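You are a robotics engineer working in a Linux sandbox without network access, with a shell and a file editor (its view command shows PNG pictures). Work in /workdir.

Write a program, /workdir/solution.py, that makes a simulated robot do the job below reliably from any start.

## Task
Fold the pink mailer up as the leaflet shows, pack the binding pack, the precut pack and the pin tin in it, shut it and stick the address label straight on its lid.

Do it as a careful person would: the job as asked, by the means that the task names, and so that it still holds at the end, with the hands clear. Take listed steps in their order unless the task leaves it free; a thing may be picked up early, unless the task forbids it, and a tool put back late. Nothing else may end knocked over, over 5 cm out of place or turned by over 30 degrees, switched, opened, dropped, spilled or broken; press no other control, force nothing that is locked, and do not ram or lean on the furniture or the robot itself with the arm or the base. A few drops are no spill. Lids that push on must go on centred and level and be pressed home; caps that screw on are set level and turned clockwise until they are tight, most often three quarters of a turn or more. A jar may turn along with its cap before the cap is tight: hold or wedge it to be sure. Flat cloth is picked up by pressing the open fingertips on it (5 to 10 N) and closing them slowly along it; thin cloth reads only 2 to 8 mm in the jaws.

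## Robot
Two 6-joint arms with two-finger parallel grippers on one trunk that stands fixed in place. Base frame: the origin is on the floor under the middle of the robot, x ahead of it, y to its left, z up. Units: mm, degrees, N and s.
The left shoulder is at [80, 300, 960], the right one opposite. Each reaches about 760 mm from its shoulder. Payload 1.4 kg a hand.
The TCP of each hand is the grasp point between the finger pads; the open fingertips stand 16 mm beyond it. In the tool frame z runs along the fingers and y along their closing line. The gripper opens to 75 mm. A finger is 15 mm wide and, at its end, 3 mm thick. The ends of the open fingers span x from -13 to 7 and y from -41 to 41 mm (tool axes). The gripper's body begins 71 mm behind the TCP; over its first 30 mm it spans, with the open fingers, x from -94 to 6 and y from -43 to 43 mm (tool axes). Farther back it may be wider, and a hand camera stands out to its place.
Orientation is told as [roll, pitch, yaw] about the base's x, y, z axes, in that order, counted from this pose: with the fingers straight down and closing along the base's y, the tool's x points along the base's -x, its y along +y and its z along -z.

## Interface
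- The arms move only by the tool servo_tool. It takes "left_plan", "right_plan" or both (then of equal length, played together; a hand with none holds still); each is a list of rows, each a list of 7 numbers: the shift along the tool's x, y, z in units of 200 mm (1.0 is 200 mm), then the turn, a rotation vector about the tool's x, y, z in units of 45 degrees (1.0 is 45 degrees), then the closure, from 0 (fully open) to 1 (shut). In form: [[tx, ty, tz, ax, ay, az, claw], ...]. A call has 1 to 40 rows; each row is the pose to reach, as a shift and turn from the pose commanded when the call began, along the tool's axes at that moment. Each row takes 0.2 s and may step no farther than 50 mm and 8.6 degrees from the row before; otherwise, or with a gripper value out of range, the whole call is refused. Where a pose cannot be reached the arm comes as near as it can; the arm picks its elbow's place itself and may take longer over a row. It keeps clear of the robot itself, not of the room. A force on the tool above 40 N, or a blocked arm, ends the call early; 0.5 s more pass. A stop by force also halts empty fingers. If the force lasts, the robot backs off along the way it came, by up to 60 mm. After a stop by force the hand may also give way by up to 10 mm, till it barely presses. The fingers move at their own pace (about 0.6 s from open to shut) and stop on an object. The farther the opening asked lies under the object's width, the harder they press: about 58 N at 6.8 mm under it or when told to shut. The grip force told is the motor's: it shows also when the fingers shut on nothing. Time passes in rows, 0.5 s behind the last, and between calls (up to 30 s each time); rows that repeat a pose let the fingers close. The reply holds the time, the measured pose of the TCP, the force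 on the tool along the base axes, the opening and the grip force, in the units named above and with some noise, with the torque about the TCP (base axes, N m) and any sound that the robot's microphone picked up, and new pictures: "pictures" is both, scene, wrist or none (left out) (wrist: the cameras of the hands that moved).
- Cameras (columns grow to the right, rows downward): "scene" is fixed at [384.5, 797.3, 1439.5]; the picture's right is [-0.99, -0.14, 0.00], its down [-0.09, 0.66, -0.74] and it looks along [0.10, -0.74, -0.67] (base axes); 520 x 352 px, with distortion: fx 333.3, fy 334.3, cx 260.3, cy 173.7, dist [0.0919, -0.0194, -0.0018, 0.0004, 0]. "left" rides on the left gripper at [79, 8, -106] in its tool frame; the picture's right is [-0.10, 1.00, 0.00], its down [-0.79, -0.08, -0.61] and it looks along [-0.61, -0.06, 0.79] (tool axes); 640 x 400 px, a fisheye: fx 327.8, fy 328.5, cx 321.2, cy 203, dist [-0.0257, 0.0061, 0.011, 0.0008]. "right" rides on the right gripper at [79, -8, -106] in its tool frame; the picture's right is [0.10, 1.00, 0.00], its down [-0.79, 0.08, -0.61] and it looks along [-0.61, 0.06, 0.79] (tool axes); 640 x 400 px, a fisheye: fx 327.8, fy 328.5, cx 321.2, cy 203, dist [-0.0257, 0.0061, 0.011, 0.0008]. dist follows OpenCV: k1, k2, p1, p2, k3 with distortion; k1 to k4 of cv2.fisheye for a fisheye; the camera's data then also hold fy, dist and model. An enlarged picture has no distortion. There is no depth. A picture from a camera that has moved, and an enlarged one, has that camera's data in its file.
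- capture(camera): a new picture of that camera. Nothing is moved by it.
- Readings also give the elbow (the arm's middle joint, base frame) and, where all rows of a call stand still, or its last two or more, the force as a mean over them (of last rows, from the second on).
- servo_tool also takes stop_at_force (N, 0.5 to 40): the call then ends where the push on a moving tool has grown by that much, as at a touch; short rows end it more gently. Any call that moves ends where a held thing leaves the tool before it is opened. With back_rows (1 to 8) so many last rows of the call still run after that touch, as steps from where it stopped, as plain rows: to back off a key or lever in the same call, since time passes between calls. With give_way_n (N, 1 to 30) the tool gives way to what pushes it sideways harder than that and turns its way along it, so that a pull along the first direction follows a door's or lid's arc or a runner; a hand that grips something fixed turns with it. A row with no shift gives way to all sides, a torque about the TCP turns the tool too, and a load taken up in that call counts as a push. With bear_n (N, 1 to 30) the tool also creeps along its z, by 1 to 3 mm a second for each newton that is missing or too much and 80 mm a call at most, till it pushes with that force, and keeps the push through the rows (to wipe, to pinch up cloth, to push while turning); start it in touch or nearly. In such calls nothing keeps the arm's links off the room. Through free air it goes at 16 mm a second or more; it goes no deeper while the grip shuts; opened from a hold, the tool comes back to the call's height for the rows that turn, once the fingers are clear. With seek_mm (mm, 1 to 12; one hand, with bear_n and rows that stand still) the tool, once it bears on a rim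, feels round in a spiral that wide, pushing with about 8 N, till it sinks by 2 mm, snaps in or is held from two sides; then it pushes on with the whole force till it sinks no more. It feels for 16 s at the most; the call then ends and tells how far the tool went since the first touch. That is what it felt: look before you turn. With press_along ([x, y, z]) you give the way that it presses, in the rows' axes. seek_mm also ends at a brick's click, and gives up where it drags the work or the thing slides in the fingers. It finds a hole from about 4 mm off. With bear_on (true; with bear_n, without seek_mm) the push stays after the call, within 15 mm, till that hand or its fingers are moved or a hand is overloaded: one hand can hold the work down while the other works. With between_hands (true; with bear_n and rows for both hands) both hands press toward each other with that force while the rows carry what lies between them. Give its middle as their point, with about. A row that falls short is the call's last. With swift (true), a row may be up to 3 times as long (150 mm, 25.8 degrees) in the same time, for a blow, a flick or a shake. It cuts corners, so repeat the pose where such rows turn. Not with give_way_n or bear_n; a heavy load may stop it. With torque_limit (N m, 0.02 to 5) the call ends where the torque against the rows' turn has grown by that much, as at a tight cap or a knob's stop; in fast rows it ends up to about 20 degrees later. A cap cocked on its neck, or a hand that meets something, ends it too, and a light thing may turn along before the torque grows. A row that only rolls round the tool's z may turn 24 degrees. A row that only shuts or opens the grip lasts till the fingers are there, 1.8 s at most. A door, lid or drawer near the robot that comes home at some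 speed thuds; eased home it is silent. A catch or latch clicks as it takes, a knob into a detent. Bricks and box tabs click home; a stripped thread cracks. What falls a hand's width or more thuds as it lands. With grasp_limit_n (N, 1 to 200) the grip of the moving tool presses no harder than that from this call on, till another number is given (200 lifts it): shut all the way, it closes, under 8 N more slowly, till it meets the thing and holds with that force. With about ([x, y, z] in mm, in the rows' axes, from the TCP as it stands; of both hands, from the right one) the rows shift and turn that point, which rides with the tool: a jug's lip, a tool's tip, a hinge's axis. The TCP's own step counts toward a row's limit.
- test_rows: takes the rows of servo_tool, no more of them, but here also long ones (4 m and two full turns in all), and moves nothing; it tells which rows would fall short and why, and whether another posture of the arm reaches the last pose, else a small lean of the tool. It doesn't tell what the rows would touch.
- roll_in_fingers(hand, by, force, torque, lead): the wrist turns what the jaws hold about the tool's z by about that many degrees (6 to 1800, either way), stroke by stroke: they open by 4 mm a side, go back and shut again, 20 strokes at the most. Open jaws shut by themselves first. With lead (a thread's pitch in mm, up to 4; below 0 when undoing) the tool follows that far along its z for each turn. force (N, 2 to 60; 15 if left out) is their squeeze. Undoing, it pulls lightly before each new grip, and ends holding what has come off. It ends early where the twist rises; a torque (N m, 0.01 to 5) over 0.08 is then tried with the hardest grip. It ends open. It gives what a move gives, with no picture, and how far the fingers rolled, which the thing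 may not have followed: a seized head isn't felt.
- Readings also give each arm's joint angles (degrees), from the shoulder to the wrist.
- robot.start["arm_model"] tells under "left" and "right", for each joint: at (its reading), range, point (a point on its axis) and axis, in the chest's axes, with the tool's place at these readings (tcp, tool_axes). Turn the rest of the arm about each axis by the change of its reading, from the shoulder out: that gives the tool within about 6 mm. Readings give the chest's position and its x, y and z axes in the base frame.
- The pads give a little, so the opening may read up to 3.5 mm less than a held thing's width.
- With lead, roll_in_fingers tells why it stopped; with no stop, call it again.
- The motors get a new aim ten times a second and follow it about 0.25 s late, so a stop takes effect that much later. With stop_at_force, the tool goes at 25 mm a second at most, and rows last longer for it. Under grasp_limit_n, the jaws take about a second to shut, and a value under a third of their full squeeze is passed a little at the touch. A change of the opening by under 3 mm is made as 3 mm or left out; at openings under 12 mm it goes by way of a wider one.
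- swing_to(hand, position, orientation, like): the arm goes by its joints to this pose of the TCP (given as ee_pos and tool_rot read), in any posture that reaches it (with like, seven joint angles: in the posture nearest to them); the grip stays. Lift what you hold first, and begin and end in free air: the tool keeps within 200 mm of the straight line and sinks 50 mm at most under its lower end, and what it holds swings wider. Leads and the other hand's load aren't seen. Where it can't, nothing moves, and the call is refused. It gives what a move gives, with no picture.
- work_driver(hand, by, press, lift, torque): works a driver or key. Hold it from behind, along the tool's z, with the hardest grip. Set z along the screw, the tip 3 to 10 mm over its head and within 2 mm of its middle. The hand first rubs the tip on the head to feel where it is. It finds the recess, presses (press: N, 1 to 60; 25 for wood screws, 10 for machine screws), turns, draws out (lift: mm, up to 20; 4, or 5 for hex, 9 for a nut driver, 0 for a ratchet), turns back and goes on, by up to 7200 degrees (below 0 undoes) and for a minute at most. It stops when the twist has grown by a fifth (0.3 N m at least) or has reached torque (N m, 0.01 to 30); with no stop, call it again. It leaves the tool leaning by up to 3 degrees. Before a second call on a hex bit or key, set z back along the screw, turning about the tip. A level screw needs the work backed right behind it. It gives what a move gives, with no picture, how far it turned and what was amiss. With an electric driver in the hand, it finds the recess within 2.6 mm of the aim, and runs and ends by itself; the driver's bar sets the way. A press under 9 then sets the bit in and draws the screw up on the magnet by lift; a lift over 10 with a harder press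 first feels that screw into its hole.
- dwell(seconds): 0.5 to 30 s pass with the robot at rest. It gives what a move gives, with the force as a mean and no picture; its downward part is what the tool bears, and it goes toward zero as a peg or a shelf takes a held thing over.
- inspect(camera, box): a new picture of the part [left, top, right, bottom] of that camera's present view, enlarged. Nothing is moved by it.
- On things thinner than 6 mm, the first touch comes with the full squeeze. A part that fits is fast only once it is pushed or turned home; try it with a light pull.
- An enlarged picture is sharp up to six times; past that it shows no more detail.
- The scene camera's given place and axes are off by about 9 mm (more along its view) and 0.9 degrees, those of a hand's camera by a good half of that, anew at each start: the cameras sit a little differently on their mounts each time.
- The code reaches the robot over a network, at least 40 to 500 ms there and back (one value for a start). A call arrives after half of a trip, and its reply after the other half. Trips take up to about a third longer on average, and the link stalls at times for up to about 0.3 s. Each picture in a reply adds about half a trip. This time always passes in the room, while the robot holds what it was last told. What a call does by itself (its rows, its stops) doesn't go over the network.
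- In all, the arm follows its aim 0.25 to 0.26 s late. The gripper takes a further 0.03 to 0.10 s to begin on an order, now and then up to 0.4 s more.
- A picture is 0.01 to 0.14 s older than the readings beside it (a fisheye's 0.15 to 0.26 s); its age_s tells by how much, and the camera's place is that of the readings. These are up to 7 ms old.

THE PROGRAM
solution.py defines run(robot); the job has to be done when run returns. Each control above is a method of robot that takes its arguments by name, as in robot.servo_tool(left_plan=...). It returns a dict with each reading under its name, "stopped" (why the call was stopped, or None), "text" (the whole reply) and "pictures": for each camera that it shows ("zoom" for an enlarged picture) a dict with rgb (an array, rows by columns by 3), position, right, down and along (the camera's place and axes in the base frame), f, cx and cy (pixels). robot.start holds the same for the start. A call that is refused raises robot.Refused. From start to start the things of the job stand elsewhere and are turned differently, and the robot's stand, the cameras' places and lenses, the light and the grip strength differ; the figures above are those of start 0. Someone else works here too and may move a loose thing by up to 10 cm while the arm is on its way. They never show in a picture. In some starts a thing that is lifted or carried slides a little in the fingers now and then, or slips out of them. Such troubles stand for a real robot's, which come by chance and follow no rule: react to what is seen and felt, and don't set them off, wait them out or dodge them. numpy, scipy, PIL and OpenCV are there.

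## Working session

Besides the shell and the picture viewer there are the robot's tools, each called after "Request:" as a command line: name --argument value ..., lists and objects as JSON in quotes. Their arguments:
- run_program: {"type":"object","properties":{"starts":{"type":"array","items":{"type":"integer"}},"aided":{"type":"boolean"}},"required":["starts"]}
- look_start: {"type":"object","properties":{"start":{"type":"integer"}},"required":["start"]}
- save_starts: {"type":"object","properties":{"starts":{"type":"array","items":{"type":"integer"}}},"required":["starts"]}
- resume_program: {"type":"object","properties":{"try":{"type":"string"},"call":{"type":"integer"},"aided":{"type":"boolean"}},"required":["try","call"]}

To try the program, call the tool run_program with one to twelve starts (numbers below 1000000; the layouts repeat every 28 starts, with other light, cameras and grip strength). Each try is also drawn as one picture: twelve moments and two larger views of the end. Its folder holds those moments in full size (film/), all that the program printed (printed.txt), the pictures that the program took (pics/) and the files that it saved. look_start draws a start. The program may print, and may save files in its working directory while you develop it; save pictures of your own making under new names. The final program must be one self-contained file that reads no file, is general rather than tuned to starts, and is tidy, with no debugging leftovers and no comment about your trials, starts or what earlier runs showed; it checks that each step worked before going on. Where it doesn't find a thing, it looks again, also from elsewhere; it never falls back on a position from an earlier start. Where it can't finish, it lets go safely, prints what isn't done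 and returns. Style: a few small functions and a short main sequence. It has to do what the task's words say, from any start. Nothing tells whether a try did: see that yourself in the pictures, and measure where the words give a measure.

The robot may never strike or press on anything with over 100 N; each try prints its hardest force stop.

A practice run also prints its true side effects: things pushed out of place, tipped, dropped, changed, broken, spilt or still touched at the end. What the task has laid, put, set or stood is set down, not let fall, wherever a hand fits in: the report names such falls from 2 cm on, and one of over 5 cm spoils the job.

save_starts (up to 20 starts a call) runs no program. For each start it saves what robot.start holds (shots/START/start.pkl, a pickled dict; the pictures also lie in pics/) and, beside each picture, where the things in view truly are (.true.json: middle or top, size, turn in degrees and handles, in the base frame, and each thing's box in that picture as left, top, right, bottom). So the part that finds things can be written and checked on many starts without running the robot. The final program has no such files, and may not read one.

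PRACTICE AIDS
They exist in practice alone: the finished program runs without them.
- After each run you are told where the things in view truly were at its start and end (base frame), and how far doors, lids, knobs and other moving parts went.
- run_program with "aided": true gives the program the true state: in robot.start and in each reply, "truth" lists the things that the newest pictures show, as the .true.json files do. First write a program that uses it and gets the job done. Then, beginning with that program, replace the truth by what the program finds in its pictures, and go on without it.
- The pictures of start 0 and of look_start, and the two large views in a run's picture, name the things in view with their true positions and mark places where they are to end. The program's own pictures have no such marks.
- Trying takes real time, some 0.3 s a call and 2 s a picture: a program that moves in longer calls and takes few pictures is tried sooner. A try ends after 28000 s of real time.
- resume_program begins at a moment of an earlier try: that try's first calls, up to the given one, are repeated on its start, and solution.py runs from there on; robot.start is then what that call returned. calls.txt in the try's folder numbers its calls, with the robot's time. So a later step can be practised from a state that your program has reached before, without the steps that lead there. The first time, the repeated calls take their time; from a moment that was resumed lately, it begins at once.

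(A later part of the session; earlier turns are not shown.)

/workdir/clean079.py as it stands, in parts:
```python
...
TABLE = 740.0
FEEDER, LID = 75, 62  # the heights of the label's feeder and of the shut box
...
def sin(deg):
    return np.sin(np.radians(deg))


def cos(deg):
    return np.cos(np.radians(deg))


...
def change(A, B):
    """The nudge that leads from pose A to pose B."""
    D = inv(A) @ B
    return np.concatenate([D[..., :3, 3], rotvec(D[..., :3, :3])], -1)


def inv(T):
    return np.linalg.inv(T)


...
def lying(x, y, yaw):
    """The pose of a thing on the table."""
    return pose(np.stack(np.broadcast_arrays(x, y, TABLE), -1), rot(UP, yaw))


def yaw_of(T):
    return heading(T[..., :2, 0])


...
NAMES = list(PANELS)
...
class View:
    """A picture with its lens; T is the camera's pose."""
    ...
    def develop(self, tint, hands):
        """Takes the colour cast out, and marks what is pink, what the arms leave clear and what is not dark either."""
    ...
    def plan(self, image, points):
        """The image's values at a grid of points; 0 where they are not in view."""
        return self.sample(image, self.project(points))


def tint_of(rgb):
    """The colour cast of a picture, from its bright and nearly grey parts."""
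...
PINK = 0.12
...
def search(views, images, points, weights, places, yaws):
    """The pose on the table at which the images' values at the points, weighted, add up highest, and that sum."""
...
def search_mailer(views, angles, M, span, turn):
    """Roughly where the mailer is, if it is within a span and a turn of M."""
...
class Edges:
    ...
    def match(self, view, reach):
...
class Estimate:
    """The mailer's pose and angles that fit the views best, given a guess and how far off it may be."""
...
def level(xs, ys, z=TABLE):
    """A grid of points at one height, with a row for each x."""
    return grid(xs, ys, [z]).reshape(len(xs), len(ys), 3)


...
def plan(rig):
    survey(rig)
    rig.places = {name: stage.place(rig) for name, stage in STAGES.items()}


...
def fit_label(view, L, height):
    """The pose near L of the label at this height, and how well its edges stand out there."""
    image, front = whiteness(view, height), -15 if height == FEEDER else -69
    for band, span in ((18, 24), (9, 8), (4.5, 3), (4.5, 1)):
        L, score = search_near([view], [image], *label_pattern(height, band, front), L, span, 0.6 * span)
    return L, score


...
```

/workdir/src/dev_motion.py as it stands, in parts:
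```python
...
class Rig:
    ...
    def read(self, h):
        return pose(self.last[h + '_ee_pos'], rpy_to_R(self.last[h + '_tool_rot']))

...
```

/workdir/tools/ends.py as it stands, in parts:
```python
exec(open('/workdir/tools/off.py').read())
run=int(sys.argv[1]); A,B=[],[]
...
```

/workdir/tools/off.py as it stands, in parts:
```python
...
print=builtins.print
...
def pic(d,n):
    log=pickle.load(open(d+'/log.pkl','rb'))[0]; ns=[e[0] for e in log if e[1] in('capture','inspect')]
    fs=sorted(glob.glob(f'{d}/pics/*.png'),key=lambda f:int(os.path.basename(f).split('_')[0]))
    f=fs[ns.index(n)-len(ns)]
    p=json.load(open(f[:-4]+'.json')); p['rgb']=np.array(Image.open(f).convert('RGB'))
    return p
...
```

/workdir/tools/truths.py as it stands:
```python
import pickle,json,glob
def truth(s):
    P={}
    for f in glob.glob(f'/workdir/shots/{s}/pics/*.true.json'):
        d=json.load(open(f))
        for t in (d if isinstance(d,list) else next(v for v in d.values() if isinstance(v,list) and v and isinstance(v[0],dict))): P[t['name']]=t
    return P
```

```bash
cd /workdir && cat > /tmp/h1.py <<'EOF'
exec(open('/workdir/tools/off.py').read())
SHUT=dict.fromkeys(NAMES[1:],90.)
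def load(f,tint=None):
    p=json.load(open(f[:-4]+'.json')); p['rgb']=np.array(Image.open(f).convert('RGB'))
    return View(p).develop(tint_of(p['rgb']) if tint is None else tint,[])
def fitbox(v,M=None):
    if M is None:
        pts=level(np.arange(200,600,4),np.arange(-300,300,4),TABLE+LID)
        m=cv2.erode(np.uint8(v.plan(v.pink,pts)>PINK),np.ones((3,3)))>0
        M=lying(*pts[m].mean(0)[:2],-90)
        M=search_mailer([v],SHUT,M,45,40)
    else: M=search_mailer([v],SHUT,M,30,8)
    e=Estimate([v],M,SHUT,(15,15,12,3,3,5),{})
    e=Estimate([v],e.M,SHUT,(15,15,12,3,3,5),{},6)
    return e
def flatten(v,M):
    v.T=lying(*M[:2,3],yaw_of(M))@inv(M)@v.T; return lying(*M[:2,3],yaw_of(M))
out={}
for d in sorted(glob.glob('runs/07[89]_start*')):
    s=int(d.split('start')[1])
    if s==113: continue
    fs=sorted(glob.glob(f'{d}/pics/*.png'),key=lambda f:int(os.path.basename(f).split('_')[0]))
    kinds=''.join(os.path.basename(f).split('_')[1][0] for f in fs)
    k=kinds.rfind('rrzrzl')
    if k<0: print(s,kinds[-25:]); continue
    z=load(fs[k+2]); ez=fitbox(z); l=load(fs[k+5]); el=fitbox(l,lying(*ez.M[:2,3],yaw_of(ez.M)))
    f=load([f for f in fs if 'left' in f][-1]); ef=fitbox(f,lying(*el.M[:2,3],yaw_of(el.M)))
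    Mz,Ml,Mf=flatten(z,ez.M),flatten(l,el.M),flatten(f,ef.M)
    L,sc=fit_label(f,Mf,LID)
    print(s,[round(e.agreement,2) for e in (ez,el,ef)],change(Mf,L)[[0,1,5]],round(sc,2),round(yaw_of(Mz)),flush=True)
    out[s]=dict(z=(fs[k+2],z.T,Mz),l=(fs[k+5],l.T,Ml),end=change(Mf,L)[[0,1,5]])
pickle.dump(out,open('/tmp/h1.pkl','wb'))
EOF
python3 /tmp/h1.py; grep -h "label \[" runs/077_*/out.txt | head -30
```

```text
100 [np.float64(0.78), np.float64(0.95), np.float64(0.99)] [ 5.08 -2.84 -1.  ] 0.68 -76
101 [np.float64(1.0), np.float64(0.71), np.float64(0.81)] [-0.07 -6.55 -0.6 ] 0.73 -76
102 [np.float64(0.83), np.float64(0.74), np.float64(0.96)] [ 4.62 -3.54 -2.  ] 0.78 -76
103 [np.float64(0.87), np.float64(0.55), np.float64(0.78)] [ 6.12 -1.76 -2.2 ] 0.75 -79
104 [np.float64(0.9), np.float64(0.87), np.float64(0.9)] [ 1.94 -6.28 -2.4 ] 0.78 -78
105 [np.float64(0.92), np.float64(0.85), np.float64(0.97)] [ 1.03  3.19 -2.6 ] 0.5 -77
106 [np.float64(0.81), np.float64(0.92), np.float64(0.98)] [ 3.88  0.38 -1.2 ] 0.78 -76
107 [np.float64(0.98), np.float64(0.93), np.float64(0.97)] [ 0.18 -4.85 -2.2 ] 0.81 -76
108 [np.float64(0.95), np.float64(0.87), np.float64(0.54)] [-21.84  -0.28  -2.8 ] 0.7 -79
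109 [np.float64(0.75), np.float64(0.47), np.float64(0.61)] [-22.2   20.58  -7.2 ] 0.1 -77
110 [np.float64(0.97), np.float64(0.79), np.float64(0.89)] [ 3.1  -1.26 -1.6 ] 0.82 -75
111 [np.float64(0.75), np.float64(0.87), np.float64(0.91)] [ 2.11 -1.21 -1.2 ] 0.82 -76
112 [np.float64(0.13), np.float64(0.74), np.float64(0.85)] [-17.04  -4.     1.6 ] 0.45 -106
114 [np.float64(0.34), np.float64(0.3), np.float64(0.22)] [-34.69  17.53  21.6 ] 0.17 -137
115 [np.float64(0.65), np.float64(0.93), np.float64(0.99)] [ 4.47 -1.38 -1.6 ] 0.74 -77
116 [np.float64(0.88), np.float64(0.9), np.float64(0.97)] [ 0.57  0.89 -0.8 ] 0.77 -78
117 [np.float64(0.87), np.float64(0.38), np.float64(0.52)] [-1.41 -1.61 -0.4 ] 0.6 -81
118 [np.float64(0.96), np.float64(0.99), np.float64(0.83)] [ -1.59 -14.49  -0.4 ] 0.59 -76
119 [np.float64(0.84), np.float64(0.99), np.float64(0.89)] [ 8.2  -1.49 -2.  ] 0.69 -79
120 [np.float64(0.89), np.float64(0.89), np.float64(0.86)] [-0.26  0.4  -0.8 ] 0.72 -79
121 [np.float64(0.78), np.float64(0.75), np.float64(0.77)] [ 5.83 -1.56 -2.8 ] 0.79 -79
122 [np.float64(0.77), np.float64(0.92), np.float64(0.86)] [-13.22  -2.74  -1.  ] 0.38 -77
123 [np.float64(0.93), np.float64(0.91), np.float64(0.91)] [ 5.16 -4.28 -1.8 ] 0.69 -78
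[144] label [609.0, -232.0, 815.0] -79.0 tilt 0 in box [329.6  67.6  75. ] -12.0 off [-8.3 -7.7 -1.2] 0.92 gap 75.0
[905] label [609.0, -232.0, 815.0] -79.0 tilt 0 in box [221.  110.4  75. ] -5.0 off [-8.  -6.  -0.8] 0.93 gap 75.0
[909] label [609.0, -232.0, 815.0] -79.0 tilt 0 in box [221.  110.4  75. ] -5.0 off [-8.  -8.  -1.4] 0.91 gap 75.0
[931] label [445.0, -50.0, 839.0] -74.0 tilt 37 in box [ 0.8  2.9 99. ] 0.0 gap 0.4
[934] label [447.0, -50.0, 828.0] -74.0 tilt 33 in box [ 1.4  4.8 88. ] 0.0 gap 0.4
[937] label [447.0, -52.0, 824.0] -74.0 tilt 27 in box [ 3.3  4.3 84. ] 0.0 gap 0.4
[940] label [446.0, -53.0, 820.0] -74.0 tilt 20 in box [ 4.  3. 80.] 0.0 gap 0.4
[943] label [444.0, -54.0, 817.0] -74.0 tilt 15 in box [ 4.4  0.8 77. ] 0.0 gap 0.4
[947] label [443.0, -54.0, 813.0] -73.0 tilt 5 in box [ 4.4  0.7 73. ] 0.0 gap 0.4
[981] label [440.0, -55.0, 802.0] -73.0 tilt 2 in box [ 4.8 -1.5 62. ] 0.0 off [-5.3 -5.  -3. ] 0.90 gap 6.9
[144] label [668.0, -369.0, 815.0] -89.0 tilt 0 in box [221.4 246.2  75. ] 6.0 off [ 8.3 -6.7 -0.6] 0.88 gap 74.9
[881] label [668.0, -369.0, 815.0] -89.0 tilt 0 in box [336.9 161.5  75. ] -11.0 off [ 8.7 -6.  -0.8] 0.87 gap 74.5
[885] label [668.0, -369.0, 815.0] -89.0 tilt 0 in box [336.9 161.5  75. ] -11.0 off [ 7.  -6.7 -1.2] 0.91 gap 74.5
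[911] label [446.0, -73.0, 839.0] -79.0 tilt 37 in box [ 1.2  5.9 99. ] -1.0 gap 0.4
[915] label [447.0, -74.0, 828.0] -79.0 tilt 33 in box [ 2.4  6.6 88. ] -1.0 gap 0.4
[918] label [447.0, -75.0, 825.0] -79.0 tilt 29 in box [ 3.4  6.4 85. ] -1.0 gap 0.4
[921] label [444.0, -75.0, 821.0] -79.0 tilt 22 in box [ 2.8  3.5 81. ] -1.0 gap 0.4
[925] label [443.0, -76.0, 817.0] -79.0 tilt 16 in box [ 3.6  2.3 77. ] -1.0 gap 0.4
[928] label [443.0, -76.0, 814.0] -79.0 tilt 8 in box [ 3.6  2.3 74. ] -1.0 gap 0.4
[961] label [441.0, -77.0, 802.0] -78.0 tilt 2 in box [ 2.9 -0.6 62. ] 0.0 off [12.  -5.9  0.7] 0.87 gap 6.5
[145] label [612.0, -223.0, 815.0] -60.0 tilt 0 in box [ -62.3 -256.1   75. ] -102.0 off [ 3.7 -1.3 -0.2] 0.90 gap 75.1
[143] label [492.0, -374.0, 815.0] -116.0 tilt 0 in box [208.5 258.8  75. ] 6.0 off [-6.3 -3.  -0.2] 0.85 gap 75.0
[952] label [492.0, -374.0, 815.0] -116.0 tilt 0 in box [326.9 -20.   75. ] -39.0 off [-6.3 -3.  -0.6] 0.86 gap 74.4
[956] label [492.0, -374.0, 815.0] -116.0 tilt 0 in box [326.9 -20.   75. ] -39.0 off [-8.7 -2.  -0.4] 0.90 gap 74.4
[976] label [441.0, -53.0, 840.0] -76.0 tilt 37 in box [  2.6   2.5 100. ] 1.0 gap 0.3
[980] label [443.0, -53.0, 828.0] -76.0 tilt 33 in box [ 3.1  4.4 88. ] 1.0 gap 0.3
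[983] label [443.0, -55.0, 825.0] -76.0 tilt 28 in box [ 5.  4. 85.] 1.0 gap 0.3
[987] label [441.0, -55.0, 820.0] -76.0 tilt 20 in box [ 4.6  2.  80. ] 1.0 gap 0.3
[990] label [440.0, -55.0, 818.0] -76.0 tilt 16 in box [ 4.3  1.  78. ] 1.0 gap 0.3
[993] label [438.0, -55.0, 814.0] -76.0 tilt 9 in box [ 3.9 -0.9 74. ] 1.0 gap 0.3
```

```bash
cd /workdir && cat > /tmp/h2.py <<'EOF'
import glob,re,numpy as np,pickle,sys
sys.path.insert(0,'/workdir')
np.set_printoptions(precision=1,suppress=True,linewidth=200)
for f in sorted(glob.glob('runs/0[67]*/out.txt')):
    rows=[]
    for l in open(f):
        m=re.match(r'\[(\d+)\] label \[(.*?)\] (\S+) tilt (\S+) in box \[(.*?)\] (\S+) (.*)',l)
        if m: rows.append((int(m[1]),float(m[4]),np.array(m[5].split(),float),float(m[6]),'off' in m[7]))
    hang=[r for r in rows if not r[4]]
    if len(hang)>=6:
        hang=hang[-6:]; end=[r for r in rows if r[4] and r[0]>hang[-1][0]]
        log=pickle.load(open(f.replace('out.txt','log.pkl'),'rb'))[0]
        r=[e[3] for e in log if e[0]<=hang[0][0] and 'right_joint angles' in e[3]][-1]
        print(f.split('/')[1],'J',np.int32(r['right_joint angles'])[-3:],'tilt',[int(h[1]) for h in hang],'far',np.array([h[2][1]+45*np.cos(np.radians(h[1])) for h in hang])-45,'z',hang[0][2][2],'end',end[-1][2] if end else None,end[-1][3] if end else None)
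EOF
python3 /tmp/h2.py
```

```text
066_start5 J [-22 130 -59] tilt [37, 35, 30, 22, 17, 10] far [-8.2 -6.3 -4.3 -3.5 -3.3 -2. ] z 100.0 end [ 3.7 -3.4 72. ] 1.0
068_start13 J [-26 127 -66] tilt [37, 36, 29, 22, 17, 9] far [-4.  -2.5  0.7  0.8  1.1  1.6] z 99.0 end [-1.2 -0.8 62. ] 0.0
068_start16 J [-37 114 -75] tilt [35, 28, 18, 15, 9, 4] far [-6.8 -0.9  0.4 -0.2 -0.6 -1. ] z 100.0 end None None
068_start4 J [-29 124 -64] tilt [37, 33, 27, 21, 15, 4] far [-1.5  2.5  3.7  4.6  4.2  5.6] z 99.0 end [-2.4  3.5 62. ] 1.0
068_start6 J [-47 112 104] tilt [37, 37, 34, 27, 22, 16] far [-14.9 -16.1 -15.  -14.1 -13.5 -12.8] z 105.0 end [ -8.3 -14.3  62. ] 0.0
069_start20 J [-38 116 108] tilt [38, 36, 29, 23, 18, 10] far [-5.7 -2.3 -0.2  0.8 -1.   0.3] z 99.0 end [-0.6 -1.9 62. ] 0.0
070_start0 J [-34 122 -63] tilt [37, 32, 26, 19, 14, 2] far [-1.2  3.   4.2  3.8  4.   5.4] z 97.0 end [ 3.1  3.2 62. ] 1.0
070_start10 J [-26 129 -62] tilt [37, 34, 29, 22, 17, 9] far [-7.6 -5.3 -3.4 -3.1 -2.7 -2.1] z 101.0 end [ 2.2 -3.6 62. ] 1.0
070_start11 J [-29 127 -64] tilt [37, 33, 27, 21, 16, 7] far [-3.5  0.4  2.6  3.4  2.7  3.1] z 100.0 end [ 3.3  1.4 62. ] 0.0
070_start12 J [-30 130 -64] tilt [37, 32, 25, 20, 14, 3] far [-1.2  2.1  5.5  4.8  4.3  4.5] z 99.0 end [ 2.5  2.6 62. ] 2.0
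070_start15 J [-34 124 -67] tilt [37, 36, 29, 21, 15, 8] far [-6.  -4.3 -1.3 -0.1 -0.8  0.3] z 100.0 end [ 0.7 -1.2 62. ] 1.0
070_start17 J [-29 123 -62] tilt [37, 37, 30, 23, 18, 13] far [-7.4 -6.4 -3.5 -2.3 -1.7 -2.6] z 102.0 end [-2.8 -4.6 62. ] 0.0
070_start26 J [-24 131 -60] tilt [37, 35, 29, 22, 16, 9] far [-4.  -3.   1.3  2.4  1.   2.2] z 102.0 end [ 2.  -0.3 62. ] 1.0
070_start5 J [-24 127 -62] tilt [37, 35, 29, 22, 17, 8] far [-5.3 -3.1  0.2 -0.5  0.8  1.6] z 100.0 end [ 1.  -0.2 62. ] 0.0
070_start7 J [-31 127 -61] tilt [37, 35, 29, 22, 16, 9] far [-6.1 -4.  -1.6 -1.3 -1.7 -0.8] z 100.0 end [ 5.5 -3.1 62. ] 0.0
070_start9 J [-32 127 -61] tilt [37, 36, 30, 23, 17, 9] far [-6.5 -5.  -2.6 -1.  -1.5 -0.1] z 102.0 end [ 2.6 -2.5 62. ] -1.0
071_start18 J [-34 117 -70] tilt [37, 33, 28, 21, 16, 7] far [-5.6 -1.6  0.7  0.8  1.2  0.7] z 100.0 end [ 0.6 -1.3 62. ] 0.0
071_start21 J [-33 117 -69] tilt [37, 34, 28, 21, 16, 9] far [-3.2 -0.8  2.5  2.4  2.7  2.6] z 100.0 end [ 0.3  1.  62. ] 1.0
071_start22 J [-34 126 -62] tilt [37, 35, 29, 22, 16, 8] far [-5.9 -3.9 -2.6 -2.5 -2.6 -1.1] z 100.0 end [ 3.4 -2.8 62. ] 0.0
071_start24 J [-28 128 -65] tilt [36, 36, 29, 21, 16, 9] far [-5.7 -5.9 -1.9 -2.4 -2.3 -2.2] z 102.0 end [ 3.1 -4.7 62. ] 1.0
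071_start26 J [-40 109 -79] tilt [37, 34, 30, 24, 17, 12] far [-6.3 -4.9 -3.2 -3.4 -2.4 -2.3] z 102.0 end [ 3.7 -3.9 62. ] 0.0
071_start3 J [-32 126 -63] tilt [37, 34, 27, 21, 16, 7] far [-6.8 -4.6 -1.  -1.2 -0.1 -0.5] z 99.0 end [ 0.8 -1.2 62. ] 2.0
071_start7 J [-39 116 -71] tilt [37, 35, 28, 21, 16, 8] far [-5.2 -2.9 -0.4 -0.3 -0.   0.3] z 99.0 end [ 3.5 -2.1 62. ] 0.0
071_start8 J [-28 126 -61] tilt [37, 34, 27, 21, 15, 3] far [-3.7 -1.3  2.3  1.5  1.8  3.2] z 99.0 end [-0.8  1.2 62. ] 2.0
072_start0 J [-37 123 -63] tilt [37, 32, 27, 21, 15, 7] far [-2.4  0.9  2.8  3.5  2.8  3.1] z 99.0 end [ 2.3  1.6 62. ] 0.0
072_start11 J [-30 125 -66] tilt [37, 36, 28, 22, 16, 10] far [-3.2 -2.9  2.4  2.4  1.9  2.9] z 100.0 end [ 2.1  0.6 62. ] 1.0
072_start21 J [-30 123 -64] tilt [38, 33, 27, 22, 16, 9] far [-4.8 -0.8  1.2  2.   2.4  1.4] z 98.0 end [-0. -0. 62.] 1.0
072_start27 J [-33 120 -63] tilt [37, 35, 28, 22, 16, 10] far [-4.3 -2.   0.5  0.6  0.2  0.3] z 99.0 end [ 1.  -0.3 62. ] 1.0
072_start29 J [-27 127 -61] tilt [37, 32, 26, 20, 15, 5] far [-3.2  1.1  3.1  2.1  2.3  3.4] z 99.0 end [ 2.1  0.6 62. ] 1.0
072_start30 J [-33 124 -63] tilt [37, 36, 30, 23, 18, 11] far [-6.6 -7.3 -2.8 -2.1 -2.9 -1.5] z 101.0 end [ 3.2 -3.8 62. ] 0.0
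072_start44 J [-33 124 -67] tilt [37, 35, 28, 21, 16, 7] far [-6.4 -5.4 -1.9 -2.5 -1.2  0.2] z 100.0 end [ 2.5 -2.6 62. ] 1.0
072_start47 J [  4 133 -55] tilt [38, 36, 29, 23, 17, 6] far [167.5 168.4 171.  172.  172.7 173.4] z 114.0 end [  50.8 -127.3  112. ] 20.0
072_start53 J [-32 124 -67] tilt [37, 36, 30, 23, 18, 13] far [-9.9 -8.2 -6.  -5.6 -5.3 -4.3] z 103.0 end [ 0.7 -6.3 62. ] 0.0
072_start7 J [-35 123 -65] tilt [37, 33, 27, 22, 16, 9] far [-5.9 -1.8  0.4 -1.1 -0.7 -0.4] z 100.0 end [ 4.7 -1.9 62. ] 1.0
072_start9 J [-34 123 -66] tilt [37, 36, 30, 23, 16, 10] far [-6.5 -4.9 -1.5 -1.  -1.3 -0.3] z 102.0 end [ 2.6 -2.5 62. ] 0.0
077_start31 J [-38 118 -69] tilt [37, 33, 27, 20, 15, 5] far [-6.2 -2.5 -0.6  0.3 -0.7  0.5] z 99.0 end [ 4.8 -1.5 62. ] 0.0
077_start33 J [-33 120 -69] tilt [37, 33, 29, 22, 16, 8] far [-3.2 -0.7  0.8  0.2  0.6  1.9] z 99.0 end [ 2.9 -0.6 62. ] 0.0
077_start38 J [-34 123 -66] tilt [37, 33, 28, 20, 16, 9] far [-6.6 -2.9 -1.3 -0.7 -0.7 -1.5] z 100.0 end [ 3.4 -2.8 62. ] 1.0
077_start40 J [-35 124 -69] tilt [37, 33, 26, 19, 15, 5] far [-3.9  0.1  2.3  2.2  2.2  2.5] z 99.0 end [ 5.6  1.5 62. ] 0.0
077_start43 J [-26 130 -62] tilt [37, 37, 31, 23, 18, 12] far [-8.8 -7.6 -6.1 -5.3 -3.9 -3.7] z 102.0 end [-1.8 -4.8 62. ] 1.0
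077_start45 J [-34 118 -65] tilt [37, 36, 29, 22, 17, 9] far [-9.9 -7.2 -4.4 -4.9 -3.8 -3.5] z 102.0 end [-1.1 -5.9 62. ] 1.0
077_start46 J [-30 123 -65] tilt [37, 36, 28, 21, 16, 9] far [-4.8 -4.3 -0.2 -0.1  0.2  0.4] z 101.0 end [ 1.  -0.2 62. ] 0.0
077_start47 J [-25 127 -62] tilt [37, 36, 28, 22, 16, 10] far [-4.8 -3.3  0.  -0.1  0.5  0.5] z 101.0 end [ 4.9 -0.8 62. ] 0.0
077_start50 J [-39 122 -66] tilt [37, 34, 27, 21, 15, 8] far [-2.9 -0.2  2.3  2.3  3.5  2.7] z 97.0 end [ 4.4  0.9 62. ] 1.0
077_start52 J [-30 126 -66] tilt [37, 35, 28, 21, 15, 7] far [-4.2 -2.   1.3  1.7  1.   2.2] z 100.0 end [ 3.1  0.4 62. ] -1.0
077_start54 J [-31 123 -69] tilt [36, 34, 26, 21, 16, 6] far [-2.8 -1.1  1.5  2.1  1.5  3.1] z 100.0 end [ 3.4  1.2 62. ] 0.0
```

```bash
cd /workdir && grep -h "label \[\|look" runs/068_start6/out.txt | tail -16 | cut -c1-170; echo; grep -h "label \[\|look" runs/069_start20/out.txt | tail -14 | cut -c1-170; cat final/b_arm.py | sed -n 1,110p | grep -n "def lean" -A14;  grep -n "def at" -A8 final/*.py; grep -n "def finger\|^TIP" -A3 final/*.py
```

```text
[872] look 100/0.88 true [425 -30 741 -74   0] off [-7.2 -7.8 -1.8] rt=88(94) rw=93 lid=91 lw=92 tuck=89
[877] label [417.0, -23.0, 845.0] -74.0 tilt 37 in box [ -8.9  -5.8 105. ] 0.0 gap 0.3
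[880] label [416.0, -24.0, 834.0] -74.0 tilt 37 in box [-8.2 -7.  94. ] 0.0 gap 0.3
[883] label [416.0, -25.0, 828.0] -74.0 tilt 34 in box [-7.3 -7.3 88. ] 0.0 gap 0.3
[886] label [414.0, -25.0, 823.0] -74.0 tilt 27 in box [-7.8 -9.2 83. ] 0.0 gap 0.3
[889] label [413.0, -25.0, 820.0] -74.0 tilt 22 in box [ -8.1 -10.2  80. ] 0.0 gap 0.3
[892] label [412.0, -25.0, 817.0] -74.0 tilt 16 in box [ -8.4 -11.1  77. ] 0.0 gap 0.3
[908] look 107/0.45 true [425 -30 741 -74   0] off [-8.5 -6.5 -2. ] rt=88(94) rw=93 lid=91 lw=92 tuck=89
[932] look 110/0.67 true [425 -30 741 -74   0] off [-7.7 -7.7 -1.9] rt=88(94) ro=90(93) rw=93 lid=91 lw=92 tuck=89
[932] label [409.0, -26.0, 802.0] -74.0 tilt 2 in box [ -8.3 -14.3  62. ] 0.0 off [-8.4 -7.7 -2.7] 0.20 gap 6.5
[941] look 78/0.74 true [425 -30 741 -74   0] off [ -6.2 -10.6  -1.5] rt=88(94) ro=90(94) rw=93 lid=91 lw=92 tuck=89
[949] look 112/0.77 true [425 -30 741 -74   0] off [-8.6 -6.9 -2.9] rt=88(94) ro=90(94) rw=93 lid=91 lw=92 tuck=89
[949] label [409.0, -26.0, 802.0] -74.0 tilt 2 in box [ -8.3 -14.3  62. ] 0.0 off [-9.2 -7.5 -2.7] 0.24 gap 21.6
[965] look 238/0.73 true [425 -30 741 -74   0] off [ -7.5 -11.6  -1.8] rt=88(94) ro=90(96) rw=93 lid=91 lw=92 tuck=89
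[973] look 116/0.70 true [425 -30 741 -74   0] off [-8.5 -6.9 -2.8] rt=88(94) ro=90(96) rw=93 lid=91 lw=92 tuck=89
[973] label [409.0, -26.0, 802.0] -74.0 tilt 2 in box [ -8.3 -14.3  62. ] 0.0 off [-9.2 -7.9 -2.8] 0.24 gap 36.4

[880] look 103/0.87 true [419 -12 741 -74   0] off [4.  7.3 1.3] lt=89(98) ro=90(97) rt=88(91) ri=92(86) lw=92 lid=91(86) tuck=89 rw=90
[885] label [465.0, -429.0, 815.0] -64.0 tilt 0 in box [413.5 -70.7  75. ] 10.0 off [13.3 17.   2.2] 0.94 gap 74.4
[889] label [465.0, -429.0, 815.0] -64.0 tilt 0 in box [413.5 -70.7  75. ] 10.0 off [13.7 15.3  1.4] 0.91 gap 74.4
[904] look 115/0.78 true [419 -12 741 -74   0] off [1.6 8.2 1.2] lt=89(98) ro=90(97) rt=88(91) ri=92(86) lw=92 lid=91(87) tuck=89 rw=90
[907] look 102/0.84 true [419 -12 741 -74   0] off [-0.5 12.8  1.3] lt=89(98) ro=90(97) rt=88(91) ri=92(86) lw=92 lid=91 tuck=89 rw=90
[913] label [423.0, -12.0, 839.0] -74.0 tilt 38 in box [ 1.1  3.8 99. ] 0.0 gap 0.4
[916] label [425.0, -10.0, 829.0] -74.0 tilt 36 in box [-0.3  6.3 89. ] 0.0 gap 0.4
[919] label [424.0, -10.0, 825.0] -74.0 tilt 29 in box [-0.5  5.4 85. ] 0.0 gap 0.4
[922] label [423.0, -10.0, 821.0] -74.0 tilt 23 in box [-0.8  4.4 81. ] 0.0 gap 0.4
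[925] label [420.0, -11.0, 818.0] -74.0 tilt 18 in box [-0.7  1.2 78. ] 0.0 gap 0.4
[929] label [420.0, -12.0, 814.0] -74.0 tilt 10 in box [ 0.3  1.  74. ] 0.0 gap 0.4
[943] look 111/0.74 true [419 -12 741 -74   0] off [-0.5  8.6  1.3] lt=89(98) ro=90(97) rt=88(91) ri=92(86) lw=92 lid=91 tuck=89 rw=90
[962] look 96/0.92 true [419 -12 741 -74   0] off [1.1 8.3 1. ] lt=89(98) ro=90(97) rt=88(91) ri=92(86) lw=92 lid=91(87) tuck=89 rw=90
[963] label [417.0, -12.0, 802.0] -74.0 tilt 2 in box [-0.6 -1.9 62. ] 0.0 off [-0.9 13.  -0.4] 0.92 gap 6.8
27:def lean(towards, tilt, roll=0, rake=0):
28-    """Fingers that point down, tilted towards a heading, rolled about themselves and raked in their own plane."""
29-    return rot(UP, towards) @ rot(Y, -np.asarray(tilt)) @ rot(UP, roll) @ DOWN @ rot(Y, -np.asarray(rake))
30-
31-
32-def at(p, R, point=TIP):
33-    """The tool pose with orientation R that brings a point of the tool to p."""
34-    return pose(p - R @ point, R)
35-
36-
37-def finger(y):
38-    """The end of the finger whose pad lies at y in the tool frame."""
39-    return TIP + y * Y
40-
41-
final/b_arm.py:32:def at(p, R, point=TIP):
final/b_arm.py-33-    """The tool pose with orientation R that brings a point of the tool to p."""
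final/b_arm.py-34-    return pose(p - R @ point, R)
final/b_arm.py-35-
final/b_arm.py-36-
final/b_arm.py-37-def finger(y):
final/b_arm.py-38-    """The end of the finger whose pad lies at y in the tool frame."""
final/b_arm.py-39-    return TIP + y * Y
final/b_arm.py-40-
--
final/z_main.py:30:def attempt(rig, step, *arguments, tries=4):
final/z_main.py-31-    """Does a step, and does it anew if it fails."""
final/z_main.py-32-    for count in range(tries):
final/z_main.py-33-        try:
final/z_main.py-34-            if count and rig.bench:
final/z_main.py-35-                look_anew(rig)
final/z_main.py-36-            return step(rig, *arguments)
final/z_main.py-37-        except (Failed, ValueError) as trouble:
final/z_main.py-38-            print(trouble)
final/b_arm.py:4:TIP = vec(1, 0, 18)
final/b_arm.py-5-WRIST = vec(-44, 0, -166.3)
final/b_arm.py-6-Q_LOW = vec(-148, -88, 2, -88, 2, -118)
final/b_arm.py-7-Q_HIGH = vec(173, 118, 175, 88, 178, 118)
--
final/b_arm.py:37:def finger(y):
final/b_arm.py-38-    """The end of the finger whose pad lies at y in the tool frame."""
final/b_arm.py-39-    return TIP + y * Y
final/b_arm.py-40-
```

```bash
cd /workdir && grep -h "label \[" runs/068_start6/out.txt | head -3 | cut -c1-170; python3 - <<'EOF'
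import pickle,numpy as np
for d,lo,hi in (('068_start6',845,866),('069_start20',884,900)):
    log=pickle.load(open(f'/workdir/runs/{d}/log.pkl','rb'))[0]
    for n,tool,kw,r,aims in log:
        if lo<=n<=hi:
            t=[t for t in r.get('truth') or [] if 'address' in t['name']]
            print(n,tool,kw,r.get('right_ee_pos'),r.get('right_joint angles'),r.get('right_finger_gap'),r.get('right_wrist_force'),[(x['centre'],x['yaw'],x['tilt']) for x in t])
    print()
EOF
```

```text
[851] label [584.0, -418.0, 815.0] -53.0 tilt 0 in box [416.8  45.9  75. ] 21.0 off [-7.7 -7.3 -0.8] 0.80 gap 74.9
[855] label [584.0, -418.0, 815.0] -53.0 tilt 0 in box [416.8  45.9  75. ] 21.0 off [-0.7 -8.3 -0.8] 0.64 gap 74.9
[877] label [417.0, -23.0, 845.0] -74.0 tilt 37 in box [ -8.9  -5.8 105. ] 0.0 gap 0.3
845 swing_to {'hand': 'right', 'position': [74.72241363600644, -555.844117946412, 977.7211585816516], 'orientation': [-0.40733504766081197, -4.881917703997941, -86.66435922299115]} [76.0, -557.4, 976.7] [-86.3, 1.8, 0.0, 102.9, 70.3, 90.2, 0.0] 55.1 [-0.1, -0.5, -0.2] [([584.0, -418.0, 815.0], -53.0, 0)]
846 inspect {'camera': 'scene', 'box': [243, 169, 332, 280]} None None None None [([584.0, -418.0, 815.0], -53.0, 0)]
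847 capture {'camera': 'scene'} None None None None [([584.0, -418.0, 815.0], -53.0, 0)]
848 servo_tool {} [516.9, -487.2, 917.7] [-36.1, 48.1, 0.0, 60.7, 55.5, 49.5, 16.6] 74.9 [-6.7, 6.5, -1.6] [([584.0, -418.0, 815.0], -53.0, 0)]
849 swing_to {'hand': 'right', 'position': [517.7963668538504, -487.9676070791231, 916.9631481234425], 'orientation': [43.07988913576548, -4.509225821250605, -48.51094316499617]} [517.2, -487.7, 918.1] [-36.1, 48.1, 0.0, 60.5, 55.4, 49.5, 16.6] 74.9 [-1.8, 1.6, -0.6] [([584.0, -418.0, 815.0], -53.0, 0)]
850 servo_tool {} [517.2, -487.7, 918.1] [-36.1, 48.2, 0.0, 60.5, 55.4, 49.5, 16.6] 74.9 [-2.2, 1.1, 0.3] [([584.0, -418.0, 815.0], -53.0, 0)]
851 capture {'camera': 'right'} None None None None [([584.0, -418.0, 815.0], -53.0, 0)]
852 servo_tool {} [520.5, -474.3, 871.6] [-38.4, 47.4, 0.0, 83.8, 22.2, 33.0, 25.4] 74.9 [2.6, -4.1, -0.3] [([584.0, -418.0, 815.0], -53.0, 0)]
853 swing_to {'hand': 'right', 'position': [520.1857230286522, -475.34250352837216, 873.5463979414194], 'orientation': [61.19089527389269, -4.822855947719735, -52.320232168512575]} [520.4, -474.3, 871.2] [-38.4, 47.5, 0.0, 83.7, 22.2, 33.0, 25.4] 74.9 [1.5, -0.9, 0.4] [([584.0, -418.0, 815.0], -53.0, 0)]
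854 servo_tool {} [520.4, -474.3, 871.2] [-38.4, 47.5, 0.0, 83.8, 22.2, 33.0, 25.4] 74.9 [1.1, -2.0, 0.1] [([584.0, -418.0, 815.0], -53.0, 0)]
855 capture {'camera': 'right'} None None None None [([584.0, -418.0, 815.0], -53.0, 0)]
856 servo_tool {} [525.0, -476.2, 830.7] [-38.3, 52.9, 0.0, 84.4, 15.1, 32.8, 26.5] 50.2 [-3.7, 3.7, 0.6] [([584.0, -418.0, 815.0], -53.0, 0)]
857 servo_tool {} [526.1, -479.1, 830.7] [-38.5, 53.2, 0.0, 84.0, 14.8, 32.7, 26.5] 27.0 [2.8, -3.2, -0.5] [([584.0, -418.0, 815.0], -53.0, 0)]
858 servo_tool {} [526.3, -476.2, 827.9] [-38.2, 53.2, 0.0, 84.5, 14.3, 33.0, 26.6] 27.0 [-0.1, 0.2, 0.1] [([584.0, -418.0, 815.0], -53.0, 0)]
859 servo_tool {} [553.8, -454.4, 832.5] [-34.3, 53.9, 0.0, 83.2, 9.5, 34.4, 33.0] 27.0 [-0.7, 0.6, 0.9] [([584.0, -418.0, 815.0], -53.0, 0)]
860 servo_tool {} [555.2, -455.2, 829.6] [-34.2, 54.4, 0.0, 82.7, 9.6, 34.9, 32.7] 27.0 [-1.3, 1.1, -0.2] [([584.0, -418.0, 815.0], -53.0, 0)]
861 servo_tool {'grasp_limit_n': 25} [555.7, -456.0, 834.9] [-34.4, 54.3, 0.0, 82.2, 9.8, 33.8, 33.0] 0.3 [-1.4, -1.0, 1.3] [([585.0, -418.0, 823.0], -53.0, 0)]
862 servo_tool {} [538.9, -464.7, 882.9] [-36.2, 47.7, 0.0, 81.2, 21.6, 33.9, 29.6] 0.3 [0.9, -0.3, -3.5] [([563.0, -429.0, 851.0], -52.0, 38)]
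863 servo_tool {} [538.9, -465.2, 882.6] [-36.3, 47.7, 0.0, 81.1, 21.6, 33.8, 29.6] 0.3 [0.3, 0.6, -0.9] [([563.0, -429.0, 852.0], -52.0, 38)]
864 swing_to {'hand': 'left', 'position': [445.52293546351683, 85.14735539392437, 911.0205320929241], 'orientation': [-6.075921036266791, -47.079785424197965, -82.45319376450293]} [538.9, -465.2, 882.7] [-36.3, 47.7, 0.0, 81.1, 21.6, 33.8, 29.6] 0.3 [0.4, 0.7, -1.3] [([563.0, -429.0, 852.0], -52.0, 38)]
865 servo_tool {} [381.7, -35.5, 911.2] [42.8, 5.7, 0.0, 151.2, -37.8, 112.5, 104.4] 0.3 [-2.5, -2.5, 2.0] [([416.0, -25.0, 872.0], -74.0, 37)]
866 swing_to {'hand': 'right', 'position': [382.3253710041422, -33.778210495168715, 913.433281910354], 'orientation': [63.416421851966234, 2.178358862912767, -73.64789611057427]} [381.4, -35.3, 911.3] [42.8, 5.7, 0.0, 151.2, -37.7, 112.6, 104.4] 0.3 [-0.5, -1.5, 0.7] [([416.0, -25.0, 872.0], -74.0, 37)]

884 servo_tool {} [389.1, -469.9, 913.0] [-45.3, 21.4, 0.0, 103.8, 42.9, 52.9, 23.1] 74.4 [-1.0, 0.5, -0.3] [([465.0, -429.0, 815.0], -64.0, 0)]
885 capture {'camera': 'right'} None None None None [([465.0, -429.0, 815.0], -64.0, 0)]
886 servo_tool {} [400.8, -460.9, 867.3] [-48.2, 27.1, 0.0, 119.0, 12.7, 36.1, 29.0] 74.4 [1.1, -2.0, 0.7] [([465.0, -429.0, 815.0], -64.0, 0)]
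887 swing_to {'hand': 'right', 'position': [399.5782957106195, -460.52202155686837, 864.8127931324555], 'orientation': [56.934015701137916, 3.2180557399672263, -65.13245861637756]} [400.5, -460.9, 866.9] [-48.3, 27.1, 0.0, 119.0, 12.7, 36.1, 29.1] 74.4 [0.0, 0.1, 1.2] [([465.0, -429.0, 815.0], -64.0, 0)]
888 servo_tool {} [400.5, -460.8, 867.0] [-48.2, 27.1, 0.0, 119.0, 12.7, 36.1, 29.1] 74.4 [0.5, 0.7, 0.1] [([465.0, -429.0, 815.0], -64.0, 0)]
889 capture {'camera': 'right'} None None None None [([465.0, -429.0, 815.0], -64.0, 0)]
890 servo_tool {} [398.7, -461.0, 819.6] [-48.6, 34.5, 0.0, 122.0, 1.5, 36.1, 30.2] 27.2 [2.2, -3.9, -1.5] [([465.0, -429.0, 815.0], -64.0, 0)]
891 servo_tool {} [399.3, -460.7, 819.4] [-48.5, 34.6, 0.0, 121.9, 1.3, 36.1, 30.3] 27.2 [-1.0, -1.1, 0.6] [([465.0, -429.0, 815.0], -64.0, 0)]
892 servo_tool {} [429.0, -445.6, 818.8] [-43.3, 35.7, 0.0, 121.2, -5.1, 38.2, 38.2] 27.2 [-1.1, 0.6, 1.6] [([465.0, -429.0, 815.0], -64.0, 0)]
893 servo_tool {} [432.1, -448.5, 819.4] [-43.3, 35.8, 0.0, 121.0, -6.1, 38.7, 38.5] 27.2 [1.1, -2.3, 0.4] [([465.0, -429.0, 815.0], -64.0, 0)]
894 servo_tool {} [432.1, -448.8, 819.1] [-43.3, 35.8, 0.0, 121.0, -6.3, 38.7, 38.5] 27.2 [0.6, -0.2, 0.0] [([465.0, -429.0, 815.0], -64.0, 0)]
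895 servo_tool {} [431.8, -447.3, 818.4] [-43.2, 35.8, 0.0, 121.4, -6.6, 38.7, 38.6] 27.2 [0.0, -1.0, 0.2] [([465.0, -429.0, 815.0], -64.0, 0)]
896 servo_tool {'grasp_limit_n': 25} [432.5, -445.6, 823.6] [-43.4, 36.0, 0.0, 121.0, -6.4, 36.6, 39.3] 0.4 [-0.9, -1.4, 1.0] [([466.0, -428.0, 822.0], -64.0, 0)]
897 servo_tool {} [413.0, -452.4, 877.3] [-46.0, 25.5, 0.0, 119.7, 9.8, 36.7, 34.7] 0.4 [0.0, 1.5, -3.0] [([442.0, -437.0, 856.0], -64.0, 37)]
898 servo_tool {} [412.9, -452.8, 877.1] [-46.1, 25.5, 0.0, 119.7, 9.8, 36.7, 34.7] 0.4 [0.7, 1.1, -1.3] [([442.0, -437.0, 856.0], -64.0, 37)]
899 swing_to {'hand': 'left', 'position': [444.08793403105955, 90.20130352913311, 915.5959049336516], 'orientation': [2.9047107082984804, -48.47246073221777, -91.57011285303798]} [413.0, -452.7, 877.1] [-46.1, 25.5, 0.0, 119.7, 9.8, 36.7, 34.7] 0.4 [-0.4, -0.1, -1.2] [([442.0, -437.0, 856.0], -64.0, 37)]
900 servo_tool {} [396.2, -32.1, 891.0] [42.8, 10.6, 0.0, 145.5, -31.0, 115.0, 107.0] 0.4 [-2.6, -2.2, 1.1] [([426.0, -18.0, 868.0], -74.0, 38)]
```

```bash
cd /workdir && cat > /tmp/h3.py <<'EOF'
import glob,re,numpy as np
np.set_printoptions(precision=1,suppress=True,linewidth=200)
D=[]
for f in sorted(glob.glob('runs/0[67]*/out.txt')):
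    rows=[]
    for l in open(f):
        m=re.match(r'\[(\d+)\] label \[(.*?)\] (\S+) tilt (\S+) in box \[(.*?)\] (\S+) (.*)',l)
        if m:
            o=re.search(r'off \[(.*?)\] (\S+)',m[7])
            rows.append((int(m[1]),float(m[3]),np.array(m[5].split(),float),float(m[6]),None if not o else np.array(o[1].split()+[o[2]],float)))
    hang=[r for r in rows if r[4] is None]
    if len(hang)>=6:
        hang=hang[-6:]; end=[r for r in rows if r[4] is not None and r[0]>hang[-1][0]]; pre=[r for r in rows if r[4] is not None and r[0]<hang[0][0]][-2:]
        if not end or len(pre)<2 or abs(end[-1][2][1])>30: continue
        a=np.radians(pre[0][1]); d=pre[1][4]-pre[0][4]
        du,dv=d[0]*np.cos(a)+d[1]*np.sin(a),-d[0]*np.sin(a)+d[1]*np.cos(a)
        D.append((du,dv,d[2],*end[-1][2][:2],end[-1][3],pre[0][4][3],pre[1][4][3])); print(f.split('/')[1],np.array(D[-1]))
D=np.array(D)
print('second',D[:,3:6].mean(0),D[:,3:6].std(0)); print('first',(D[:,3:6]+D[:,:3]).mean(0),(D[:,3:6]+D[:,:3]).std(0)); print('mean',(D[:,3:6]+D[:,:3]/2).mean(0),(D[:,3:6]+D[:,:3]/2).std(0))
EOF
python3 /tmp/h3.py
```

```text
066_start5 [-1.3 -0.3  0.   3.7 -3.4  1.   0.9  0.9]
068_start13 [-0.9  1.1 -1.  -1.2 -0.8  0.   0.9  0.9]
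068_start4 [ 2.3 -3.3 -0.6 -2.4  3.5  1.   0.9  0.9]
068_start6 [  5.    5.    0.   -8.3 -14.3   0.    0.8   0.6]
069_start20 [ 1.7 -0.4 -0.8 -0.6 -1.9  0.   0.9  0.9]
070_start0 [-1.4 -1.2 -0.2  3.1  3.2  1.   0.9  0.9]
070_start10 [ 0.3  0.1  0.2  2.2 -3.6  1.   0.9  0.9]
070_start11 [-0.  -0.4 -0.4  3.3  1.4  0.   0.9  0.9]
070_start12 [-0.4 -0.7 -0.6  2.5  2.6  2.   0.9  0.9]
070_start15 [ 0.4  0.3  0.   0.7 -1.2  1.   0.9  0.9]
070_start17 [ 1.8 -0.8  0.  -2.8 -4.6  0.   0.9  0.9]
070_start26 [ 1.7 -2.3 -0.2  2.  -0.3  1.   0.8  0.9]
070_start5 [ 0.6 -2.7  0.   1.  -0.2  0.   0.9  0.9]
070_start7 [-0.6  0.8  0.2  5.5 -3.1  0.   0.9  0.9]
070_start9 [ 0.1 -0.3  0.2  2.6 -2.5 -1.   0.8  0.8]
071_start18 [ 0.6 -0.8  0.   0.6 -1.3  0.   0.9  0.9]
071_start21 [ 2.5 -1.8  0.   0.3  1.   1.   0.9  0.9]
071_start22 [-1.2 -0.7  0.2  3.4 -2.8  0.   0.9  0.9]
071_start24 [-0.5  1.3 -0.4  3.1 -4.7  1.   0.9  0.9]
071_start26 [ 0.3 -1.7  0.   3.7 -3.9  0.   0.8  0.9]
071_start3 [ 2.2 -0.7 -0.4  0.8 -1.2  2.   0.9  0.9]
071_start7 [-0.6 -0.4  0.2  3.5 -2.1  0.   0.9  0.9]
071_start8 [ 2.5 -1.  -0.4 -0.8  1.2  2.   0.9  0.9]
072_start0 [-0.8 -0.9  0.   2.3  1.6  0.   0.9  0.9]
072_start11 [ 0.8 -1.8  0.2  2.1  0.6  1.   0.9  0.9]
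072_start21 [ 3.  -1.3 -0.2 -0.  -0.   1.   0.9  0.9]
072_start27 [ 1.3 -1.1 -0.6  1.  -0.3  1.   0.9  0.9]
072_start29 [ 0.4 -1.7  0.2  2.1  0.6  1.   0.9  0.9]
072_start30 [ 0.   0.   0.   3.2 -3.8  0.   0.9  0.9]
072_start44 [-0.   0.8  0.   2.5 -2.6  1.   0.9  0.8]
072_start53 [ 0.7  2.5 -0.4  0.7 -6.3  0.   0.9  0.8]
072_start7 [-1.2 -0.  -0.2  4.7 -1.9  1.   0.9  0.9]
072_start9 [ 0.4  0.6  0.4  2.6 -2.5  0.   0.8  0.8]
077_start31 [ 2.  -0.4 -0.6  4.8 -1.5  0.   0.9  0.9]
077_start33 [ 0.7 -1.7 -0.4  2.9 -0.6  0.   0.9  0.9]
077_start38 [ 0.2 -2.6  0.2  3.4 -2.8  1.   0.9  0.9]
077_start40 [-0.2 -0.2  0.   5.6  1.5  0.   0.9  0.9]
077_start43 [ 1.6  1.  -0.2 -1.8 -4.8  1.   0.9  0.9]
077_start45 [ 0.3 -0.2 -0.6 -1.1 -5.9  1.   0.9  0.8]
077_start46 [-0.1 -1.  -0.2  1.  -0.2  0.   0.9  0.9]
077_start47 [-0.8 -0.7 -0.2  4.9 -0.8  0.   0.9  0.8]
077_start50 [-0.4 -1.4  0.2  4.4  0.9  1.   0.9  0.9]
077_start52 [-0.6  0.4  0.4  3.1  0.4 -1.   0.9  0.9]
077_start54 [-0.2 -1.  -0.4  3.4  1.2  0.   0.9  0.9]
second [ 1.8 -1.5  0.5] [2.6 3.  0.7]
first [ 2.3 -2.   0.4] [1.8 2.2 0.7]
mean [ 2.  -1.7  0.4] [2.1 2.6 0.7]
```

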